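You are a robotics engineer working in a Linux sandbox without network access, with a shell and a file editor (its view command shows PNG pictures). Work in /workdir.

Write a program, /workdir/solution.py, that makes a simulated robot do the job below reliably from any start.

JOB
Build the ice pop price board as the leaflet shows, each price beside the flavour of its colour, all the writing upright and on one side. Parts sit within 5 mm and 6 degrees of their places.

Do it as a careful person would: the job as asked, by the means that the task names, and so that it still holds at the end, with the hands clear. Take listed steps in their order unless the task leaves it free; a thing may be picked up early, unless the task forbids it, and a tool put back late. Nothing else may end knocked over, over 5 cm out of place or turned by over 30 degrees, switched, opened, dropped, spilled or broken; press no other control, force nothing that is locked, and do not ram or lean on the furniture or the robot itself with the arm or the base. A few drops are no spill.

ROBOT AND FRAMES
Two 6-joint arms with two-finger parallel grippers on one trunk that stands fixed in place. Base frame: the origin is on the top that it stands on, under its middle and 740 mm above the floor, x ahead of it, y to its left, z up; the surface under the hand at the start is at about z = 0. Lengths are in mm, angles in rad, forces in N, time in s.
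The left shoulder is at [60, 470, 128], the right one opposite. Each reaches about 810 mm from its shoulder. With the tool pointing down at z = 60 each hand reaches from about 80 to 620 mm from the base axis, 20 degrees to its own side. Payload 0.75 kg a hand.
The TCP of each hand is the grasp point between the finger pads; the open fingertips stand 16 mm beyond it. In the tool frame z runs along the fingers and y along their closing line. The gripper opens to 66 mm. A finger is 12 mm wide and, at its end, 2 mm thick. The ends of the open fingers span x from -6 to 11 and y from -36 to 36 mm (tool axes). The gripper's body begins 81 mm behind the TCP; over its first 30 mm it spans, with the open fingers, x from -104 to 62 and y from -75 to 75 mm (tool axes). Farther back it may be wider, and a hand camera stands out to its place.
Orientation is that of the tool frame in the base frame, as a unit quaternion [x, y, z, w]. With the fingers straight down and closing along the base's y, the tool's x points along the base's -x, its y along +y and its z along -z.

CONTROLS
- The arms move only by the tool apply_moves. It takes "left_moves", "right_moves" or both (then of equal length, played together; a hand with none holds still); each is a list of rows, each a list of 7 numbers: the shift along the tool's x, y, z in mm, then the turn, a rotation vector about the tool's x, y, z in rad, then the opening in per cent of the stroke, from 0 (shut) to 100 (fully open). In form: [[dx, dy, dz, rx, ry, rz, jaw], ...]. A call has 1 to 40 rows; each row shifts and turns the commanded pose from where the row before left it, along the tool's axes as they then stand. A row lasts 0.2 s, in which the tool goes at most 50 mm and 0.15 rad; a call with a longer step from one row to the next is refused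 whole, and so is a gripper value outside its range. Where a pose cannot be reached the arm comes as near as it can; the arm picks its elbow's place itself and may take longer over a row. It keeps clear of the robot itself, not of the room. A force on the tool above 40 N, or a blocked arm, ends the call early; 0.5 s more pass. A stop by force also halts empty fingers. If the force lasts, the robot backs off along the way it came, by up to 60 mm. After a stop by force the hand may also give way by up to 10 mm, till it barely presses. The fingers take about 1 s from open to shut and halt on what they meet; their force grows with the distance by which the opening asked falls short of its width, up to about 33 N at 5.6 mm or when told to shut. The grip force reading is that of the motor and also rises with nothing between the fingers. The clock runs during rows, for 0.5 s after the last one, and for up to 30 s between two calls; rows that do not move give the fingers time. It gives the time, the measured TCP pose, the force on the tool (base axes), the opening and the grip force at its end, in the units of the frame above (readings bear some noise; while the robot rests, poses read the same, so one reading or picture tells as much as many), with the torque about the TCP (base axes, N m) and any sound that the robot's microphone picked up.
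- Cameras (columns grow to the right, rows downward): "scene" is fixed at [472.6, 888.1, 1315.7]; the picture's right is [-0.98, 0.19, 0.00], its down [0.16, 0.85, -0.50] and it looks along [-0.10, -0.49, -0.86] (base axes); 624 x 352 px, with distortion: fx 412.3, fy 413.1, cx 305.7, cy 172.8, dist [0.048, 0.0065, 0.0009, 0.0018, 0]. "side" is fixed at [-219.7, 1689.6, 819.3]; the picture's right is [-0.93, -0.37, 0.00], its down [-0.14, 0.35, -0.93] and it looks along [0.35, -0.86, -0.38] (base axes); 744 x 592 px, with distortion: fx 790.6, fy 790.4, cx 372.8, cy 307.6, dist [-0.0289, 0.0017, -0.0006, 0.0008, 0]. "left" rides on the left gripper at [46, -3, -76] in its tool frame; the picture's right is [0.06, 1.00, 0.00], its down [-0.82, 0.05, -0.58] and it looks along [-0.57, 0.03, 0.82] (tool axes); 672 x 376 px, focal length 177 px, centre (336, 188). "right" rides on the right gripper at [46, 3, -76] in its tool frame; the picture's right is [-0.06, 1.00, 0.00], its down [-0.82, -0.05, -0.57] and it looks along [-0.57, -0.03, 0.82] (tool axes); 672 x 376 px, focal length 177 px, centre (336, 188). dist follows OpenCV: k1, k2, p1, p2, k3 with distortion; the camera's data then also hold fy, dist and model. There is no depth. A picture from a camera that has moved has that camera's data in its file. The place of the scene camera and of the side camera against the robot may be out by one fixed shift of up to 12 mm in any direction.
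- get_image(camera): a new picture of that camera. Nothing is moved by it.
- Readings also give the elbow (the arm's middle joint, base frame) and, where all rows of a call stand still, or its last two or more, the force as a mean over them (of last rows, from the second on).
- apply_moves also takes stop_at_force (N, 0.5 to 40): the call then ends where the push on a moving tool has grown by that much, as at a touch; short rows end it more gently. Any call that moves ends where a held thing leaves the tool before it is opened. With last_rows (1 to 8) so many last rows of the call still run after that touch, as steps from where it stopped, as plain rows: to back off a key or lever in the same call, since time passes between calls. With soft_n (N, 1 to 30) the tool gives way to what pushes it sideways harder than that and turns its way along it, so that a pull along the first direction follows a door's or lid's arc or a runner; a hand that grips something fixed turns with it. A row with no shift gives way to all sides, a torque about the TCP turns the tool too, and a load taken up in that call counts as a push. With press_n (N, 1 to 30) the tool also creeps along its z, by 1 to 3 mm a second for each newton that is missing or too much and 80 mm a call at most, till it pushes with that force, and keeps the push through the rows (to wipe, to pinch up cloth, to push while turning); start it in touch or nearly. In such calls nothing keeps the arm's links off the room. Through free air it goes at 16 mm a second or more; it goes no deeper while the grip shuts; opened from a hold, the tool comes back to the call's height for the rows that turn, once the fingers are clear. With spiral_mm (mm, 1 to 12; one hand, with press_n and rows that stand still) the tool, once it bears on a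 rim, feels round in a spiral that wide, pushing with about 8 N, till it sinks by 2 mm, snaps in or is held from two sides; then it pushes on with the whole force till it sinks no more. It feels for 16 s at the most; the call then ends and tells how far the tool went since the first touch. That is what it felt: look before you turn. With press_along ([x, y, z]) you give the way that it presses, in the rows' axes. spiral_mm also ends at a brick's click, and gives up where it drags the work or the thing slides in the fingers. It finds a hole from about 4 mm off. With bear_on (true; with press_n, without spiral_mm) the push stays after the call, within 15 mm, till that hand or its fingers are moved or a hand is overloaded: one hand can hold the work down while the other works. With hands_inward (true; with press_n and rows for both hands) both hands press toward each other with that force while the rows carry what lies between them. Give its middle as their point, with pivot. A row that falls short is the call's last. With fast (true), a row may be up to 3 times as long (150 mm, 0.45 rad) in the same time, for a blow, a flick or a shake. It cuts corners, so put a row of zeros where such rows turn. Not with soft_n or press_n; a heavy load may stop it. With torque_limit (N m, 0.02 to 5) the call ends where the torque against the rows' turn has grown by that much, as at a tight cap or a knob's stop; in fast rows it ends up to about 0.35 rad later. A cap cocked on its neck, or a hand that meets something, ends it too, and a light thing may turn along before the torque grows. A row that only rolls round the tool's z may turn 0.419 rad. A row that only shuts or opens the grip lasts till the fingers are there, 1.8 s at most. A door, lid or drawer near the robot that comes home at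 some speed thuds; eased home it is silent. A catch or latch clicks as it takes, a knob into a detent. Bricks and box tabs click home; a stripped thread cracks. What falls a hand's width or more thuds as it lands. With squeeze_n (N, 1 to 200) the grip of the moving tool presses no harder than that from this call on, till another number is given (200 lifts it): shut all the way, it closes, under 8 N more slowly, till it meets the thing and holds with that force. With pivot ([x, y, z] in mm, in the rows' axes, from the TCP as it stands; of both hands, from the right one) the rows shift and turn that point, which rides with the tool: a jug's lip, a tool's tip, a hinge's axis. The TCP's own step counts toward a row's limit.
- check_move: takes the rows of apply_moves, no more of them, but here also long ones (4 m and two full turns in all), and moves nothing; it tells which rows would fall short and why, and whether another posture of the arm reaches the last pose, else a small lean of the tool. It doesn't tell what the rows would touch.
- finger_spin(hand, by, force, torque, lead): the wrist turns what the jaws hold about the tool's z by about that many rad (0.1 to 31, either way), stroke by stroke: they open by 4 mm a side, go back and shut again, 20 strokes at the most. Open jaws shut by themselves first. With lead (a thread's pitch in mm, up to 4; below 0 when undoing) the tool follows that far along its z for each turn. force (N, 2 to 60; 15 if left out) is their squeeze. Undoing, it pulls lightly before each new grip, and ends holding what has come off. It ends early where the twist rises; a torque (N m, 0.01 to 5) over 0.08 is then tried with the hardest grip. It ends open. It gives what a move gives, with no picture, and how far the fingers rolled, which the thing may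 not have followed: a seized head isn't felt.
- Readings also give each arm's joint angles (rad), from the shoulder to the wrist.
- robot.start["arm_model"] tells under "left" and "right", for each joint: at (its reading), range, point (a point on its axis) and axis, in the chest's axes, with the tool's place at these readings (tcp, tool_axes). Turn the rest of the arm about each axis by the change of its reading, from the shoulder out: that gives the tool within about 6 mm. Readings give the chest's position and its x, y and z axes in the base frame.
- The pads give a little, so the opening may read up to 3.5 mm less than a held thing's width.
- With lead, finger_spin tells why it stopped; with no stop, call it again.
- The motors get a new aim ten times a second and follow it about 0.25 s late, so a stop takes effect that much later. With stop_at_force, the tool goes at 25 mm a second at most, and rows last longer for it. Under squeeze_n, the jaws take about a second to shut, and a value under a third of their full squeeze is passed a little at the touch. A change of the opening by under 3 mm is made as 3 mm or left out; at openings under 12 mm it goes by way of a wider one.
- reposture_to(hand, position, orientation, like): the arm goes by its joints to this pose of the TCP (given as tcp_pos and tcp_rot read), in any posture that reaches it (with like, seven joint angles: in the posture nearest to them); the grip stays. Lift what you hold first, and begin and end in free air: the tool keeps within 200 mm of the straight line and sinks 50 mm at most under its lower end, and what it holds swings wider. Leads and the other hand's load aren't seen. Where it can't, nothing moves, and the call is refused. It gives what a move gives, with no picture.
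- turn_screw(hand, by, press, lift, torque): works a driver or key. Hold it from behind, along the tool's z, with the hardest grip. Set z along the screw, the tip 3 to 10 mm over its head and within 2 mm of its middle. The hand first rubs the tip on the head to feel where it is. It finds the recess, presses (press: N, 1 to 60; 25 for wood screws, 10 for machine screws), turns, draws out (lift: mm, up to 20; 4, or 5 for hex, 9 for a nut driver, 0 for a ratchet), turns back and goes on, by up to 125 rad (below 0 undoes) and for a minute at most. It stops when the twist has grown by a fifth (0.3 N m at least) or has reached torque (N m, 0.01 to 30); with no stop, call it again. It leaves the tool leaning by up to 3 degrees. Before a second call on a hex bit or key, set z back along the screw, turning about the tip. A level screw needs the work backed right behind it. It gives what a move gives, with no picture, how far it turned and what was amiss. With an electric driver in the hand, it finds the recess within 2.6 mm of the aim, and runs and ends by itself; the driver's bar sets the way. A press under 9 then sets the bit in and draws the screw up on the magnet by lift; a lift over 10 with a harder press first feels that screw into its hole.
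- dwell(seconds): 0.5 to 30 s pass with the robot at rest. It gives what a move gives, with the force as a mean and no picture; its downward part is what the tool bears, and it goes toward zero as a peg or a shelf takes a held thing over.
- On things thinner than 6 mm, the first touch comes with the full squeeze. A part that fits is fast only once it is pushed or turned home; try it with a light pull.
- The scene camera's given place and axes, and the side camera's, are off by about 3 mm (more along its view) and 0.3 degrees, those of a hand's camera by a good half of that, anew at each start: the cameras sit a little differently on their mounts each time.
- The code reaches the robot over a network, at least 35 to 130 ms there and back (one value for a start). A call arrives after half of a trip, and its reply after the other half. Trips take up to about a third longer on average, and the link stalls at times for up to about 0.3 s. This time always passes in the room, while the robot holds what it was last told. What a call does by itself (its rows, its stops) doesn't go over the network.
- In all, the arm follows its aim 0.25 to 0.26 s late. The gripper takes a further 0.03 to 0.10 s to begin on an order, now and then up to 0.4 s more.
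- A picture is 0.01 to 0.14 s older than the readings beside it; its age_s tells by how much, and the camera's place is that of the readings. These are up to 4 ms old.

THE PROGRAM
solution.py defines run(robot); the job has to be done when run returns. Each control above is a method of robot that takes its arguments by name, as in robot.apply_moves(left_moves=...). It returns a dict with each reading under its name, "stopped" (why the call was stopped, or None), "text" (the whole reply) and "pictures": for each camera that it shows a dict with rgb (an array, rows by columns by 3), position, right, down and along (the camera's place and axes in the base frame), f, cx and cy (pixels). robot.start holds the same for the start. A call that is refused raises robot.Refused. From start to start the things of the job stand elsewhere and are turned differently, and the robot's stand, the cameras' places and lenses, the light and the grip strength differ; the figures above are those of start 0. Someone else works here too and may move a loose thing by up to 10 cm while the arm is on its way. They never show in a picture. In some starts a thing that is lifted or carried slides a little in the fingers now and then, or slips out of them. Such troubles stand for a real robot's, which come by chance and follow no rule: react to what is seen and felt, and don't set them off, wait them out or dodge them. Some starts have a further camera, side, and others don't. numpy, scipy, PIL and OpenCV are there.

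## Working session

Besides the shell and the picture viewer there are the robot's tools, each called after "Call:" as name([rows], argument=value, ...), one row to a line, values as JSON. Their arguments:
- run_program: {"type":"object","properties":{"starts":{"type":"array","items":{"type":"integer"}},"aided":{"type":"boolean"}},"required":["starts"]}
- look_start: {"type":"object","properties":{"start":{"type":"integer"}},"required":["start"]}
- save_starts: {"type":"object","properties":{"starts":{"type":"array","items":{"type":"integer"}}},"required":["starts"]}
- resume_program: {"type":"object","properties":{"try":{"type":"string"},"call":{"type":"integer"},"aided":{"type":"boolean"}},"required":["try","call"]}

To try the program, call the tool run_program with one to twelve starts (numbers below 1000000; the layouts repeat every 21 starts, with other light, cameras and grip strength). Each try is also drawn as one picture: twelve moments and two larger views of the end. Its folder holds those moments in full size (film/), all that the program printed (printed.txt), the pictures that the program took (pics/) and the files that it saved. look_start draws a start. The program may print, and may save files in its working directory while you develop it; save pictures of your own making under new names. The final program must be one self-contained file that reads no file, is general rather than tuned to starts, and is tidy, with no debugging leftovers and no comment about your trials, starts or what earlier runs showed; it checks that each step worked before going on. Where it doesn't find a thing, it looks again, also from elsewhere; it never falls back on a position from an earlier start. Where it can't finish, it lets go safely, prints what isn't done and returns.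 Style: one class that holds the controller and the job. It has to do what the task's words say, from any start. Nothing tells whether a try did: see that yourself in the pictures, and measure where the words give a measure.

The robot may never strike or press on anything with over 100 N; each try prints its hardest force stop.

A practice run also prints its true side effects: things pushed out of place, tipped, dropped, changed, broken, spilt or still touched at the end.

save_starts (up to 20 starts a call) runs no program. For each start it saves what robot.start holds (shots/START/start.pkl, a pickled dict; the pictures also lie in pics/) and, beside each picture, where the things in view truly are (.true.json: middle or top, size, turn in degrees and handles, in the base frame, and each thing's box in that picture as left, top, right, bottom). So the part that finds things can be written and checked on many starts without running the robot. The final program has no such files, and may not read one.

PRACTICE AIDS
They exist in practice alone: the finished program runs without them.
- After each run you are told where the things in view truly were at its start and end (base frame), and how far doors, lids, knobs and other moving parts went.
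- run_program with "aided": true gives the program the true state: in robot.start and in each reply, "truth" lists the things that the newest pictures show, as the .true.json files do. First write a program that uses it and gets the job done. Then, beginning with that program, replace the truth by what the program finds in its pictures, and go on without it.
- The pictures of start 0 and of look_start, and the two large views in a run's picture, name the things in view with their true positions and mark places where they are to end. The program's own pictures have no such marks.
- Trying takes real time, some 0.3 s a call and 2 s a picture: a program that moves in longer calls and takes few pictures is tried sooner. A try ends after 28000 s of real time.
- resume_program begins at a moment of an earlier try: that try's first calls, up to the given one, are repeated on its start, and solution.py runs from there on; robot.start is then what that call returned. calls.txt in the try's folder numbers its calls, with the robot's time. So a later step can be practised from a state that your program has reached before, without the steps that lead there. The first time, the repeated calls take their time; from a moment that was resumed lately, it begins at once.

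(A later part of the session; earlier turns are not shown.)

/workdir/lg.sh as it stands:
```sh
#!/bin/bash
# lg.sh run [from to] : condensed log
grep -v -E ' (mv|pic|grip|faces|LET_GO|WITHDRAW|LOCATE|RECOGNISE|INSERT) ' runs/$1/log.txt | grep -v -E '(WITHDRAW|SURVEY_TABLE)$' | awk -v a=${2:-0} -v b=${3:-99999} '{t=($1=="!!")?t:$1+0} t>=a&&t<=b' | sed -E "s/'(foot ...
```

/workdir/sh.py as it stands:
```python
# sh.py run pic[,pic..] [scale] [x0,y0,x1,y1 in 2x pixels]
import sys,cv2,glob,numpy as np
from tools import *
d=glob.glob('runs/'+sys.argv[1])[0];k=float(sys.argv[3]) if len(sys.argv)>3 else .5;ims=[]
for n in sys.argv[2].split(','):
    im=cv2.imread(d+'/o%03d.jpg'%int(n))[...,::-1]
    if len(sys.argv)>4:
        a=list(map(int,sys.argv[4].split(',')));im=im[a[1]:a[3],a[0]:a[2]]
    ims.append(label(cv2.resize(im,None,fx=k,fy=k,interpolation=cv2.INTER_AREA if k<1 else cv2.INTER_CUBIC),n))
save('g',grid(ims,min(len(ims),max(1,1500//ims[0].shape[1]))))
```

```bash
cd /workdir && ./lg.sh 012_start2 | grep -v SEAT | head -48; grep -E "faces green slat" runs/012_start2/log.txt | cut -c1-200 | head -8;  grep -E "faces .* like" runs/012_start13/log.txt | cut -c1-200
```

```text
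 123 c58 turn green slat -1 -1 1
 159 c69 INSTALL post 3
 159 c69 plan 2.6 left None cpu 0
 159 c69 PICK left post 3 0.0 0.0 138.0 | 100.8 100.8 -41.8 lean 0 open 42
 178 c80 FORCED DROP post 3 551 51 144
 178 c80 TROUBLE the post 3 has slipped out of the left hand
 178 c80 SEEK post 3
 218 c95 FOUND post 3 540.2 159.5 34.1 x 1.00 0.04 0.00 z -0.03 0.97 -0.25
 218 c95 TRUE {'name': 'grooved post', 'centre': [539.0, 157.0, 34.0], 'yaw': -178.0, 'tilt': 104, }
 218 c95 plan 6.6 left None cpu 0
 218 c95 PICK left post 3 0.0 0.0 60.0 | -90.7 -90.7 -52.4 lean 0 open 42
 266 c119 INSTALL post 1
 266 c119 plan 1.1 right None cpu 0
 266 c119 PICK right post 1 0.0 0.0 138.0 | 0.0 150.0 -0.0 lean 0 open 40
 282 c129 FORCED DROP post 1 485 -70 143
 282 c129 TROUBLE the post 1 has slipped out of the right hand
 282 c129 SEEK post 1
 512 c215 TROUBLE the post 1 is nowhere to be seen
 512 c215 TROUBLE the post 1 is nowhere to be seen
 539 c219 SEEK post block
 575 c231 FOUND post block 537.7 -31.6 18.5 x 0.59 0.81 -0.00 z 0.00 0.00 1.00
 575 c231 TRUE {'name': 'post block', 'centre': [536.0, -33.0, 19.0], 'yaw': -127.0, 'tilt': 0, }
 575 c231 SEEK post 1
 606 c241 FOUND post 1 496.2 -88.8 110.4 x 0.58 0.82 -0.00 z 0.00 0.00 1.00
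 606 c241 TRUE {'name': 'grooved post', 'centre': [494.0, -89.0, 110.0], 'yaw': -126.0, 'tilt': 0, }
 606 c241 plan 2.5 right None cpu 0
 606 c241 PICK right post 1 0.0 0.0 138.0 | 173.9 -0.0 46.6 lean 0 open 40
 624 c251 turn post 1 -1 -1 1
 648 c271 INSTALL post 2
 648 c271 plan 2.6 right None cpu 0
 648 c271 PICK right post 2 0.0 0.0 138.0 | 0.0 135.0 -0.0 lean 0 open 40
 667 c281 turn post 2 -1 -1 1
 669 c282 FORCED DROP post 2 365 -91 99
 669 c282 TROUBLE the post 2 has slipped out of the right hand
 674 c286 SEEK post 2
 808 c356 FOUND post 2 412.9 -167.4 13.2 x 0.00 0.00 -1.00 z -0.32 -0.95 -0.00
 808 c356 TRUE {'name': 'grooved post', 'centre': [411.0, -167.0, 13.0], 'yaw': -109.0, 'tilt': 90, }
 808 c356 plan 9.6 right None cpu 0
 808 c356 PICK right post 2 -8.0 0.0 60.0 | 155.9 -0.0 90.0 lean 0 open 40
 822 c363 turn post 2 -1 -1 1
 847 c379 INSTALL green slat
 847 c379 plan 1.1 left None cpu 4
 847 c379 PICK left green slat 0.0 0.0 29.0 | 0.0 170.0 0.0 lean 0 open 34
 !! call 387 None thud
 866 c387 FORCED DROP green slat 272 215 227
 866 c387 TROUBLE the green slat has slipped out of the left hand
 866 c387 SEEK green slat
 892 c398 FOUND green slat 213.3 272.5 9.4 x 0.50 0.86 -0.00 z -0.86 0.50 -0.00
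  123 c58 faces green slat {1: (0.8, 0.034), -1: (0.68, 0.252)} True None
  892 c398  faces green slat {1: (1.19, 0.016)} False False
  936 c428  faces green slat {1: (2.35, 0.031)} False False
  961 c437  faces green slat {1: (2.35, 0.031)} False False
  974 c446  faces green slat {1: (2.35, 0.031)} False False
  989 c455  faces green slat {1: (2.35, 0.031)} False False
 1011 c465  faces green slat {1: (2.35, 0.031)} False False
 1029 c474  faces green slat {1: (2.35, 0.031)} False False
 1464 c642  faces green slat {1: (1.22, 0.009), -1: (0.73, 0.268)} True like 0.66 0.30 ref 1.05
 1621 c717  faces green tile {1: (2.0, 0.051), -1: (0.51, 0.262)} True like 0.96 0.60 ref 1.16
 1749 c787  faces brown slat {1: (1.0, 0.021), -1: (0.44, 0.23)} False like 0.16 0.90 ref 0.81
 1778 c797  faces brown slat {1: (1.0, 0.021), -1: (0.9, 0.376)} True like 0.84 0.07 ref 0.81
 1878 c853  faces brown tile {-1: (1.2, 0.255)} True like 0.99 0.52 ref 1.10
 2056 c939  faces headboard {1: (1.35, 0.025), -1: (1.1, 0.382)} True like 0.85 0.60 ref 1.09
```

```bash
cd /workdir && awk '$1>=282 && $1<=312' runs/012_start2/log.txt | cut -c1-150 | head -14;  awk '$1>=920 && $1<=990' runs/012_start2/log.txt | grep -v ' mv ' | cut -c1-170 | head -30
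```

```text
  282 c129   FORCED DROP post 1 485 -70 143
  282 c129   TROUBLE the post 1 has slipped out of the right hand
  282 c129  WITHDRAW
  282 c129  LOCATE post 1
  282 c129   SEEK post 1
  287 c132    pic 49 right ok 5 bad p2:0.21/22/0
  290 c133      mv r 8 z 185 miss -0.3 -2.2 -7.8 | 1.2 F 3 3 0
  290 c134    pic 50 right ok 4 bad
  292 c135      mv r 4 z 157 miss -4.1 2.5 5.7 | 1.4 F 5 4 2
  292 c136    pic 51 right ok 4 bad pb:0.24/36/3
  300 c138    pic 52 right ok 3 bad pb:0.10/42/0 p2:0.09/35/0
  300 c138    RECOGNISE  post 1 
  305 c139      mv r 5 z 204 miss 0.2 -0.2 -2.0 | 0.3 F -4 -1 -2
  305 c140    pic 53 right ok 2 bad foot:0.31/13/0 pb:0.21/36/1 p2:0.05/56/0
  924 c419   pic 164 left ok 3 bad HELD 0.92/37 d 0.9 0.1 -0.3 | -0.0 -0.0 -0.1
  924 c420   pic 165 right ok 4 bad HELD 0.89/48 d -0.0 -0.0 -0.0 | 0.1 0.0 -0.2
  924 c420   grip -0.6 -0.0 0.7 | 0.2 -0.1 -0.2 gap 16.8 to goal -67.4 -149.0 0.0 | 35.9 -13.4 17.2 h 88.1
  931 c422  pic 166 left ok 3 bad HELD 0.93/38 d 0.3 0.7 -0.2 | 0.0 -0.0 -0.0
  933 c424  pic 167 left ok 2 bad pt:0.57/32/0 HELD 0.98/31 d -0.2 0.6 -0.2 | 0.0 -0.0 -0.0
  935 c426  pic 168 left ok 4 bad HELD 0.97/43 d 0.1 0.2 -0.1 | -0.1 -0.0 -0.0
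  936 c428  pic 169 left ok 4 bad HELD 0.93/34 d 0.2 -0.0 0.0 | -0.0 0.1 -0.0
  936 c428  faces green slat {1: (2.35, 0.031)} False False
  936 c428  plan 2.7 right None cpu 0
  936 c428  PRESENT green slat
  954 c431  pic 170 left ok 1 bad HELD 0.88/39 d 0.6 0.4 -1.1 | -0.1 -0.0 -0.1
  956 c433  pic 171 left ok 2 bad HELD 0.94/31 d -0.1 0.0 0.4 | -0.0 0.1 -0.0
  958 c435  pic 172 left ok 4 bad HELD 1.00/22 d 0.1 0.7 -0.4 | -0.1 -0.1 -0.0
  961 c437  pic 173 left ok 1 bad HELD 0.98/52 d 0.3 -0.4 -0.4 | -0.1 -0.1 -0.2
  961 c437  faces green slat {1: (2.35, 0.031)} False False
  961 c437  plan 2.7 right None cpu 0
  961 c437  PRESENT green slat
  965 c440  pic 174 left ok 1 bad HELD 0.93/38 d 0.5 0.0 -0.1 | 0.0 0.1 0.1
  968 c442  pic 175 left ok 4 bad HELD 0.96/19 d -0.2 0.2 0.2 | -0.0 -0.0 0.0
  970 c444  pic 176 left ok 2 bad HELD 0.87/27 d 0.4 0.3 -0.1 | -0.0 0.0 -0.0
  974 c446  pic 177 left ok 2 bad HELD 0.97/55 d 0.1 0.4 -0.4 | -0.0 -0.1 -0.1
  974 c446  faces green slat {1: (2.35, 0.031)} False False
  974 c446  plan 2.7 right None cpu 0
  974 c446  PRESENT green slat
  980 c449  pic 178 left ok 2 bad HELD 0.94/20 d 0.3 0.2 -0.1 | -0.0 -0.0 -0.0
  982 c451  pic 179 left ok 2 bad HELD 0.88/21 d -0.1 0.4 0.4 | -0.1 -0.0 -0.0
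  986 c453  pic 180 left ok 2 bad HELD 0.87/32 d -0.1 0.0 -0.8 | -0.0 0.0 0.0
  989 c455  pic 181 left ok 2 bad HELD 1.00/32 d 0.1 0.4 -0.6 | -0.0 -0.0 -0.0
  989 c455  faces green slat {1: (2.35, 0.031)} False False
  989 c455  plan 2.6 right None cpu 0
```

```bash
cd /workdir && python sh.py 012_start2 49,50,51,170,171,173 0.37
```

```text
(no output)
```

View /workdir/v/g.png

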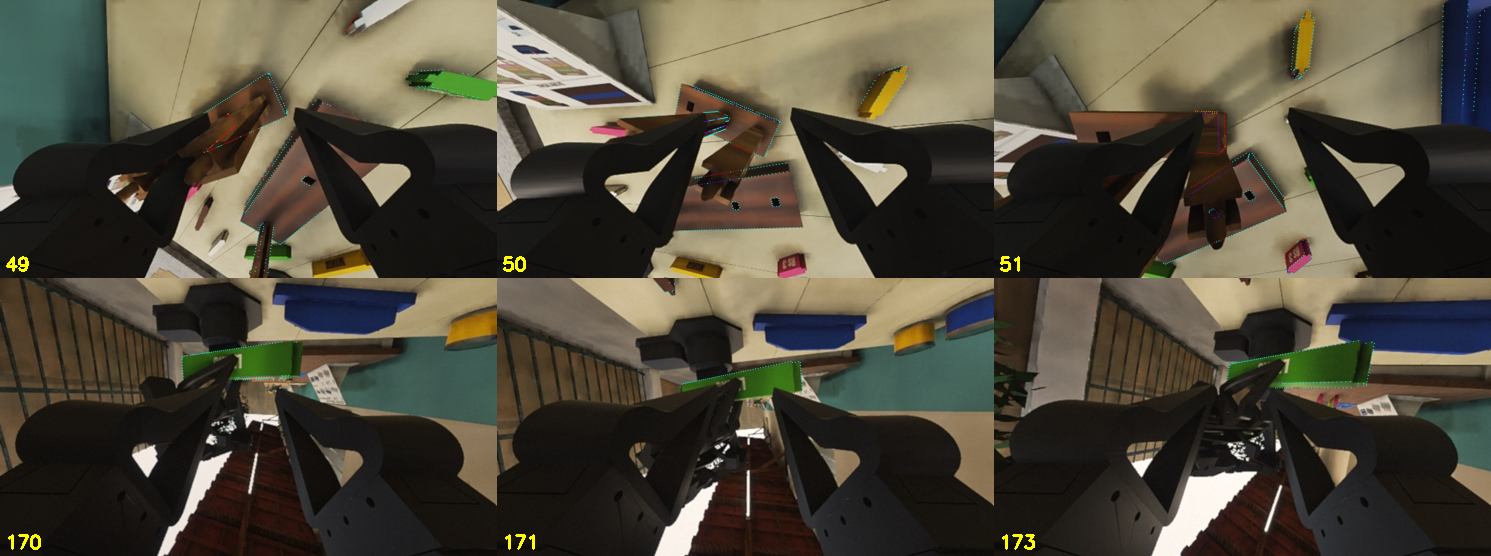

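```bash
cd /workdir && awk '$1>=170 && $1<=192 || $1>=639 && $1<=684' runs/012_start13/log.txt | grep -v -E 'TRUE|SEAT|WITHDRAW|LOCATE'| cut -c1-120; grep -E "LET_GO" -B1 runs/012_start13/log.txt runs/009_start1/log.txt -h | grep ' mv ' | awk '{print $7}' | tr '\n' ' '
```

```text
  170 c80   FORCED DROP post 3 453 49 139
  170 c80   TROUBLE the post 3 has slipped out of the left hand
  170 c80   SEEK post 3
  175 c82    pic 35 left ok 4 bad p2:0.58/60/2
  178 c83      mv l 10 z 191 miss 0.1 0.1 3.9 | 0.5 F -3 3 -2
  178 c84    pic 36 left ok 3 bad ps:0.54/27/2 p2:0.54/59/1
  184 c86    pic 37 right ok 6 bad p2:0.13/25/1
  186 c87      mv l 5 z 223 miss -1.2 0.7 0.4 | 0.2 F -5 6 -3
  186 c88    pic 38 left ok 4 bad
  186 c88    RECOGNISE  post 3 
  639 c245     pic 111 left ok 5 bad
  639 c245     FOUND post 3 455.5 16.8 129.6 x -0.09 -0.95 -0.29 z 0.01 -0.29 0.96
  639 c245  plan 5.8 left None cpu 1
  639 c245  PICK left post 3 0.0 0.0 100.0 | 0.0 120.0 -0.0 lean 0 open 40
  644 c247     mv l 11 z 229 miss -4.6 3.4 13.9 | 1.8 F -5 6 6
  644 c248   pic 112 left ok 4 bad p1:0.41/9/0
  646 c249     mv l 3 z 226 miss -4.1 9.2 36.9 | 4.4 F 4 6 24
  647 c250     mv l 1 z 168 miss 7.2 -12.8 -20.9 | 3.2 F 1 -2 2
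  648 c251     mv l 1 z 173 miss 3.4 -4.2 -16.4 | 1.8 F 0 -0 -2
  648 c252     mv l 1 z 181 miss 0.8 -1.5 -8.5 | 1.0 F 0 -0 -1
  648 c252   TROUBLE the left hand doesn't get to the post 3
  650 c253     mv l 3 z 213 miss -0.2 1.2 2.2 | 0.4 F -4 4 -2
  651 c254     mv l 3 z 246 miss -1.1 0.3 3.1 | 0.3 F -6 5 -3
  652 c255     mv l 2 z 272 miss -0.6 0.2 2.4 | 0.4 F -6 4 -2
  652 c255  plan 4.5 right None cpu 1
  652 c255  PICK right post 3 8.0 0.0 138.0 | -0.0 -150.0 -0.0 lean 0 open 40
  664 c259   pic 113 right ok 6 bad
  666 c260     mv r 2 z 220 miss 0.5 0.9 -3.3 | 0.4 F 4 3 1
  667 c261     mv r 1 z 219 miss -0.9 -0.9 -4.5 | 0.4 F 4 3 1
  668 c262     mv r 1 z 221 miss -0.7 0.3 -2.0 | 0.3 F -0 -0 -2
  669 c263     mv r 1 z 221 miss -1.7 -0.4 -2.4 | 0.3 F 4 5 1
  670 c264     mv r 3 z 189 miss -0.4 -0.7 0.1 | 0.2 F 3 2 1
  673 c266   TROUBLE the fingers didn't close on the post 3 as they should
  674 c267     mv r 3 z 215 miss 0.3 1.1 -1.4 | 0.3 F -0 -1 -2
  676 c268     mv r 3 z 246 miss -0.4 0.4 1.2 | 0.3 F -2 -2 -1
  677 c269     mv r 3 z 280 miss 1.4 0.8 4.0 | 0.6 F -5 -3 -3
  682 c271   pic 114 right ok 4 bad p3:0.09/52/2
  684 c272     mv r 4 z 137 miss -0.6 -1.3 0.2 | 0.3 F -1 -4 0
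  684 c273   pic 115 right ok 4 bad ps:0.57/7/3 p3:0.03/31/1
  684 c273   SEEK post 3
143 181 177 150 23 180 157 22 175 251 179 184 178 131 194 151 182 151 182 169 178 199 200 253 
```

```bash
cd /workdir; ls; wc -l src/*.py; cat src/1_geometry.py src/2_parts.py
```

```text
a1.py
a2.py
a3.py
a4.py
a5.py
b1.py
b2.py
b3.py
b4.py
b5.py
b6.py
c1.py
c2.py
c3.py
c4.py
c5.py
devlib.py
e1.py
e2.py
e3.py
ed.py
faces.pkl
lg.sh
lib0.py
mk.py
mock.py
p1.py
pics
plan.py
runs
sh.py
shots
solution.py
src
src_009
start0
t1.py
t2.py
t3.py
t4.py
tools.py
v
vis0.py
   220 src/1_geometry.py
    99 src/2_parts.py
   289 src/3_pictures.py
   282 src/4_motion.py
   238 src/5_seeing.py
   210 src/6_looking.py
   265 src/7_handling.py
   170 src/8_job.py
    22 src/collect.py
    82 src/dev.py
    21 src/steps.py
    16 src/x_check.py
    30 src/x_drop.py
  1944 total
"""Builds the ice pop price board: three posts, five rows of slat and price tile, the headboard.

Both arms are calibrated on the way against the things that their cameras see: one Kalman filter
holds the arms' errors and the places of all things, and is fed by the things' edges in each picture.
Lengths are in mm, angles in rad. Poses are 4 x 4 matrices; most functions also take stacks of them.
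"""
from functools import cache, partial
from itertools import islice, permutations, product
from types import SimpleNamespace

import cv2
import numpy as np
from numpy.linalg import inv, norm
from scipy.linalg import block_diag
from scipy.ndimage import grey_dilation
from scipy.spatial.transform import Rotation

HANDS = ("left", "right")
OTHER = {"left": "right", "right": "left"}
X, Y, Z = np.eye(3)


# ---------------------------------------------------------------- geometry

def frame(shift=(0, 0, 0), turn=(0, 0, 0)):
    """The pose with this shift and this rotation vector."""
    shift, turn = np.broadcast_arrays(np.asarray(shift, float), np.asarray(turn, float))
    pose = np.zeros(shift.shape[:-1] + (4, 4))
    rotation = Rotation.from_rotvec(turn.reshape(-1, 3).copy()).as_matrix()
    pose[..., :3, :3] = rotation.reshape(shift.shape[:-1] + (3, 3))
    pose[..., :3, 3] = shift
    pose[..., 3, 3] = 1
    return pose


def from_axes(x, y, z, origin):
    pose = frame(origin + 0 * z)
    pose[..., :3, :3] = np.stack(np.broadcast_arrays(x, y, z), -1)
    return pose


def from_twist(vector):
    return frame(vector[..., :3], vector[..., 3:])


def twist(pose):
    """Shift and rotation vector of a pose, as six numbers."""
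    turn = Rotation.from_matrix(pose[..., :3, :3].reshape(-1, 3, 3)).as_rotvec()
    return np.concatenate([pose[..., :3, 3], turn.reshape(pose.shape[:-2] + (3,))], -1)


def unit(vector):
    return vector / (norm(vector, axis=-1, keepdims=True) + 1e-12)


def moved(pose, points):
    """The points (any shape) as carried by each of the poses."""
    flat = np.reshape(points, (-1, 3)) @ np.swapaxes(pose[..., :3, :3], -1, -2) + pose[..., None, :3, 3]
    return flat.reshape(pose.shape[:-2] + np.shape(points))


def raised(pose, heights):
    return frame(np.multiply.outer(heights, Z)) @ pose


def adjoint(axes):
    """The matrix that takes a twist along these axes into the frame in which they are given."""
    carry = block_diag(axes[:3, :3], axes[:3, :3])
    carry[:3, 3:] = np.cross(axes[:3, 3], axes[:3, :3].T).T
    return carry


def doubt_of(shift, turn, axes=np.eye(4)):
    """The covariance of a twist that has these standard deviations along and about the given axes."""
    return adjoint(axes) @ np.diag(np.r_[shift * np.ones(3), turn * np.ones(3)] ** 2) @ adjoint(axes).T


def table_axes(pose):
    """The base frame's axes in the frame of a thing at this pose."""
    return frame(turn=-twist(pose)[3:])


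def upward(tools):
    """For each pose of a tool, the way that is nearest to straight up and has no part along its closing line."""
    return unit(Z - tools[..., :3, 1] * tools[..., 2:3, 1])


def span(size):
    return (-size, size) if np.isscalar(size) else tuple(sorted(size))


def solid(x, y, z, top_x=None, top_y=None):
    """Eight corners: a rectangle at the first height and one at the second. A number n means -n..n."""
    levels = ((x, y, z[0]), (x if top_x is None else top_x, y if top_y is None else top_y, z[1]))
    return np.array([(a, b, height) for xs, ys, height in levels for b in span(ys) for a in span(xs)], float)


FACES = np.array([(0, 2, 4, 6), (1, 3, 5, 7), (0, 1, 4, 5), (2, 3, 6, 7), (0, 1, 2, 3), (4, 5, 6, 7)])
EDGES = np.array([(a, a + bit) for a in range(8) for bit in (1, 2, 4) if not a & bit])


def planes(solids):
    """Outward normals and offsets of the solids' faces."""
    corners = solids[..., FACES, :]
    normals = unit(np.cross(corners[..., 3, :] - corners[..., 0, :], corners[..., 2, :] - corners[..., 1, :]))
    outward = corners.mean(-2) - solids.mean(-2, keepdims=True)
    normals *= np.sign((normals * outward).sum(-1, keepdims=True))
    return normals, (normals * corners[..., 0, :]).sum(-1)


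def separation(moving, fixed, enough=36.0):
    """For each set of moving solids, a lower bound on its distance to the fixed ones."""
    def beyond(faces, corners):
        return ((faces[0] @ np.swapaxes(corners, -1, -2)).min(-1) - faces[1]).max(-1)

    low, high = moving.min(2)[:, :, None], moving.max(2)[:, :, None]
    apart = np.maximum(low - fixed.max(1), fixed.min(1) - high).max(-1)
    sets, first, second = np.nonzero(apart < enough)
    result = np.full(len(moving), enough)
    if len(sets):
        near = moving[sets, first]
        gaps = np.maximum(beyond(planes(near), fixed[second]), beyond([p[second] for p in planes(fixed)], near))
        np.minimum.at(result, sets, np.maximum(gaps, apart[sets, first, second]))
    return result


def cast(solids, rays):
    """Where rays from the origin first hit: multiple of the ray, index of the solid (or -1), normal."""
    normals, offsets = planes(solids)
    slope = (rays @ normals.reshape(-1, 3).T).reshape(len(rays), -1, 6)
    reach = offsets / np.where(abs(slope) < 1e-9, 1e-9, slope)
    entries = np.where(slope < -1e-9, reach, -np.inf)
    entry = entries.max(-1)
    entry[(entry < 1e-3) | (entry >= np.where(slope < -1e-9, np.inf, reach).min(-1))] = 1e9
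    rows, index = np.arange(len(rays)), entry.argmin(1)
    depth = entry[rows, index]
    hit = depth < 1e9
    return depth, np.where(hit, index, -1), normals[index, entries[rows, index].argmax(-1)] * hit[:, None]


# ---------------------------------------------------------------- the robot

SHOULDER = {"left": np.array([60.0, 470, 128]), "right": np.array([60.0, -470, 128])}
JOINT_SIGNS = {"left": np.array([-1, 1, 1, -1, 1, -1]), "right": np.ones(6)}
ELBOW, FOREARM, WRIST_TO_TCP, STROKE = np.array([60.0, 0, 300]), 300.0, 199.7, 66.0
JOINT_LOW = np.array([-2.6, -1.4, 0.5, -1.9, 0.3, -2.95])
JOINT_HIGH = np.array([2.6, 1.17, 2.95, 1.9, 2.13, 2.95])
JOINT_LEVERS = np.array([500, 550, 400, 220, 260, 160])
FRICTION_LAG = np.array([4.5, 9, 6, 3, 3, 5]) / 1000
DOWN, HALF_TURN = frame(turn=np.pi * Y), frame(turn=np.pi * Z)

# The error of an arm: joint offsets, then twists of its base, its tool, its camera, and a part that
# changes as the arm moves.
OFFSETS, BASE, TOOL, MOUNT, SLOP = (slice(6 * i, 6 * i + 6) for i in range(5))
ARM_SIGMA = np.array([0.015, 0.006, 0.01, 0.05, 0.02, 0.05, 1, 1, 1.5, 0.008, 0.008, 0.001,
                      3, 2, 3, 0.004, 0.004, 0.02, 1, 1, 1, 0.003, 0.003, 0.003,
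                      0.6, 0.6, 0.6, 0.002, 0.002, 0.002])

UPPER_ARM_SHAPE = np.array([solid(28, 42, (20, 325)), solid((0, 90), 42, (272, 330))])
FOREARM_SHAPE = np.array([solid(32, 38, (0, 200)), solid(28, 34, (200, 325))])
GRIPPER_SHAPE = np.array([solid((-20, 26), 75, (-104, -81)), solid(22, 32, (-142, -104)),
                          solid((40, 62), 12, (-100, -73)), solid((-104, -58), 23, (-135, -88)),
                          solid((-62, 50), 12, (-140, -104)), solid(30, 32, (-225, -142))])
ROBOT_STAND = np.array([solid(42, 42, (0, 50)), solid(36, 36, (50, 105)),
                        solid((-23, 13), 18, (100, 600), (-178, -142)), solid((-190, -60), 50, (600, 780))]
                       + [block + SHOULDER[hand] * (1, 1, 0) for hand in HANDS
                          for block in (solid(85, 85, (0, 20)), solid(52, 52, (20, 146)))])
ROOM = np.array([solid(1500, 1500, (-200, 0)), solid((800, 1000), 1500, (0, 1500))])


def hand_shape(gap):
    fingers = []
    for side in (-1, 1):
        root = (side * gap / 2, side * (gap / 2 + 24))
        fingers += [solid((-25, 30), root, (-42, 16), (-5, 7), (side * gap / 2, side * (gap / 2 + 2))),
                    solid((-18, 24), root, (-81, -42), (-25, 30))]
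    return np.concatenate([fingers, GRIPPER_SHAPE])


def link_poses(hand, q):
    """Poses of the upper arm, the forearm and the tool for these joint angles."""
    upper = frame(SHOULDER[hand], Z * q[..., 0:1]) @ frame(turn=Y * q[..., 1:2])
    fore = upper @ frame(ELBOW, Y * q[..., 2:3])
    wrist = fore @ frame(FOREARM * Z, Z * q[..., 3:4]) @ frame(turn=Y * q[..., 4:5])
    return upper, fore, wrist @ frame(WRIST_TO_TCP * Z, Z * q[..., 5:6])


def joint_angles(hand, tool):
    """Joint angles for these tool poses; where out of reach, those of the stretched arm."""
    x, y, z = np.moveaxis(tool[..., :3, 3] - WRIST_TO_TCP * tool[..., :3, 2] - SHOULDER[hand], -1, 0)
    upper, kink = norm(ELBOW), np.arctan2(ELBOW[0], ELBOW[2])
    bend = np.arccos(np.clip((x * x + y * y + z * z - upper ** 2 - FOREARM ** 2) / (2 * upper * FOREARM), -1, 1))
    lean = np.arctan2(np.hypot(x, y), z) - np.arctan2(FOREARM * np.sin(bend), upper + FOREARM * np.cos(bend))
    waist = np.arctan2(y, x)
    rest = inv(frame(turn=np.multiply.outer(waist, Z)) @ frame(turn=np.multiply.outer(lean + bend, Y))) @ tool
    return np.stack([waist, lean - kink, bend + kink, np.arctan2(rest[..., 1, 2], rest[..., 0, 2]),
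                     np.arccos(np.clip(rest[..., 2, 2], -1, 1)), np.arctan2(rest[..., 2, 1], -rest[..., 2, 0])], -1)


def base_error(hand, errors):
    plate = frame(SHOULDER[hand] * (1, 1, 0))
    return plate @ from_twist(errors[..., BASE]) @ inv(plate)


def true_links(hand, q, errors):
    """As link_poses, for an arm with these errors."""
    upper, fore, tool = (base_error(hand, errors) @ link for link in link_poses(hand, q + errors[..., OFFSETS]))
    return upper, fore, tool @ from_twist(errors[..., TOOL] + errors[..., SLOP])


def spare(q):
    """How far the nearest joint is from its limit."""
    return np.minimum(q - JOINT_LOW, JOINT_HIGH - q).min(-1)


def effort(step):
    """About how far the hand and its load sweep in this step of the joints."""
    return norm(step * JOINT_LEVERS, axis=-1)


# ---------------------------------------------------------------- the things

# A part's frame has x along the board and z up; its writing faces -y. A post's origin is at its shoulder.
ROWS = ("green", "brown", "yellow", "pink", "white")
SOCKETS, BLOCK_SOCKETS = (-131.0, 45.0, 131.0), (-70.0, 0.0, 70.0)
FOOT_TOP, BLOCK_TOP, POST_TOP, PIN_TOP, TENON, ROW_HEIGHT = 40.0, 37.0, 162.0, 176.0, 30.0, 32.0

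SHAPES = {
    "foot": np.array([solid(170, 60, (0, FOOT_TOP))]),
    "block": np.array([solid(100, 35, (0, BLOCK_TOP))]),
    "post": np.array([solid(13, (4.4 * side, 12 * side), (0, 157.5)) for side in (-1, 1)]
                     + [solid(13, (4.4 * side, 12 * side), (157.5, POST_TOP), None, (7.4 * side, 12 * side))
                        for side in (-1, 1)]
                     + [solid(5, 8, (0, 157.5)), solid(7, 9, (-27, 0)), solid(5, 7, (-TENON, -27), 7, 9)]),
    "slat": np.array([solid(74, 9, (0, ROW_HEIGHT)), solid(82, 3.3, (0, ROW_HEIGHT))]),
    "tile": np.array([solid(29, 9, (0, ROW_HEIGHT)), solid(37, 3.3, (0, ROW_HEIGHT))]),
    "headboard": np.array([solid(150, 15, (0, 22)), solid(122, 4, (22, 56)), solid(122, 4, (56, 78), 70)]),
    "leaflet": np.array([solid(210, (-96, -94), (0, 265), None, (38, 40))]),
}
# What takes up room as well, but has no sharp edges to be measured.
ROUND_SHAPES = {"post": np.array([solid(4, 4, (157.5, PIN_TOP))]),
                "leaflet": np.array([solid(205, (-90, 96), (0, 200), 150, (10, 14))])}
BULK = {kind: np.concatenate([shape, ROUND_SHAPES.get(kind, shape[:0])]) for kind, shape in SHAPES.items()}
LINES = {kind: shape[:, EDGES].reshape(-1, 2, 3) for kind, shape in SHAPES.items()}
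LINES["foot"] = np.concatenate([LINES["foot"]] + [solid(7.6, 9.8, (FOOT_TOP, 0))[[(0, 1), (1, 3), (3, 2), (2, 0)], :] + x * X
                                                  for x in SOCKETS])
MODEL_DOUBT = doubt_of(0.12, 0.001)
# Half length, depth, lowest and highest level of the middle of the writing.
WRITING_FIELD = {"slat": (24, 9, 7, 25), "tile": (21, 9, 7, 25), "headboard": (48, 4, 34, 66)}
TABLE_AREA = ((-80, -720), (790, 720))
STANDING_DOUBT = doubt_of((3, 3, 0.05), (0.001, 0.001, 0.05))
SOCKET_DOUBT = doubt_of(0.7, (0.015, 0.015, 0.03))
# How far above its place a part is first touched as it comes down, for those that the hand takes all the way.
ENTRY = {"post": TENON, "headboard": PIN_TOP - POST_TOP}
UPSIDE_DOWN, END_FOR_END = frame(ROW_HEIGHT * Z, np.pi * Y), frame(POST_TOP * Z, np.pi * Y)
QUARTER_TURN = frame(turn=np.pi / 2 * Z)

# The poses in which a thing may rest on the table, the one in which it stands there at first coming first.
RESTS = {kind: [np.eye(4)] for kind in SHAPES}
RESTS["slat"] = RESTS["tile"] = [np.eye(4), frame(9 * Z, -np.pi / 2 * X)]
RESTS["headboard"] = [np.eye(4), frame(15 * Z, -np.pi / 2 * X), frame(18.9 * Z, -np.radians(101) * X)]
RESTS["post"] = [frame(12.5 * Z, np.pi / 2 * Y)]

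# Families of grasps. Each has a frame with y along the closing line and z toward the hand, the x and z in that frame
# at which the fingers meet, the tool's tilts about the closing line in degrees, and the part's width.
GRIPS = {kind: [(frame(16 * Z, side * np.pi / 2 * X), shifts, ((6, 13), (10.5,))[side % 2], range(-60, 61, 10),
                 (18, 32)[side % 2]) for side in range(4)]
         for kind, shifts in (("slat", (0, -15, 15, -32, 32, -50, 50)), ("tile", (0, -11, 11, -19, 19)))}
GRIPS["post"] = [(frame(turn=side * np.pi / 2 * Z), (0, 8), (138, 100, 60, 25), range(0, 151, 15), (24, 26)[side % 2])
                 for side in range(4)]
GRIPS["headboard"] = [(np.eye(4), (0, -25, 25, -50, 50), (50, 60), range(-72, 73, 12), 8)]
GRIPS["headboard"] += [(frame(11 * Z, side * np.pi / 2 * X), (0, -25, 25), (23, 24), range(-40, 41, 10), 22) for side in (-1, 1)]
GRASP = np.dtype([("tool", float, (4, 4)), ("taking", float, (4, 4)), ("lean", float), ("width", float), ("opening", float),
                  ("cost", float)])


@cache
def grasps(kind):
    """The ways to hold a part. In its frame: the tool's pose as it holds it, and as it takes it, which may be leaning
    so that the closing fingers tip the part."""
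    options = []
    for family, (side, shifts, heights, tilts, width) in enumerate(GRIPS[kind]):
        leans = (0, -16, 16, -30, 30, -45, 45) if family == 0 and kind != "post" else (0,)
        for shift, height, tilt, lean, roll, wide in product(shifts, heights, tilts, leans, (0, np.pi), (True, False)):
            turn = frame(turn=np.radians(tilt) * Y) @ DOWN @ frame(turn=roll * Z)
            options.append((side @ frame((shift, 0, height)) @ turn, side @ frame((shift, 0, height), np.radians(lean) * X) @ turn,
                            lean, width, min(STROKE, width + ((52 if wide else 24) if lean else (16 if wide else 9))),
                            (tilt / 28) ** 2 + abs(shift) / 30 + heights.index(height) + abs(lean) / 4 + (not wide) / 10))
    return np.array(options, GRASP).view(np.recarray)


def priced(options, costs):
    """Those of the grasps that have a finite cost, with that cost, the cheapest first."""
    options = options.copy()
    options.cost = costs
    return options[np.argsort(costs)[:np.isfinite(costs).sum()]]


def takeovers(kind):
    """The plain grasps in which a part can be taken anew and then stood up."""
    options = grasps(kind)
    return options[(options.lean == 0) & (options.opening > options.width + 10) & from_above(options)]


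def cheapest(plans):
    return min(plans, key=lambda plan: plan[0])


def from_above(options):
    """Which of the grasps leave a part's underside free and hold it from its upper half."""
    return (abs(options.tool[:, 2, 1]) < 0.5) & (options.tool[:, 2, 2] < 0.2)


def marks(kind):
    """The corners of the box round a thing."""
    low, high = SHAPES[kind].min((0, 1)), SHAPES[kind].max((0, 1))
    return solid(*zip(low + 1, high - 1))
```

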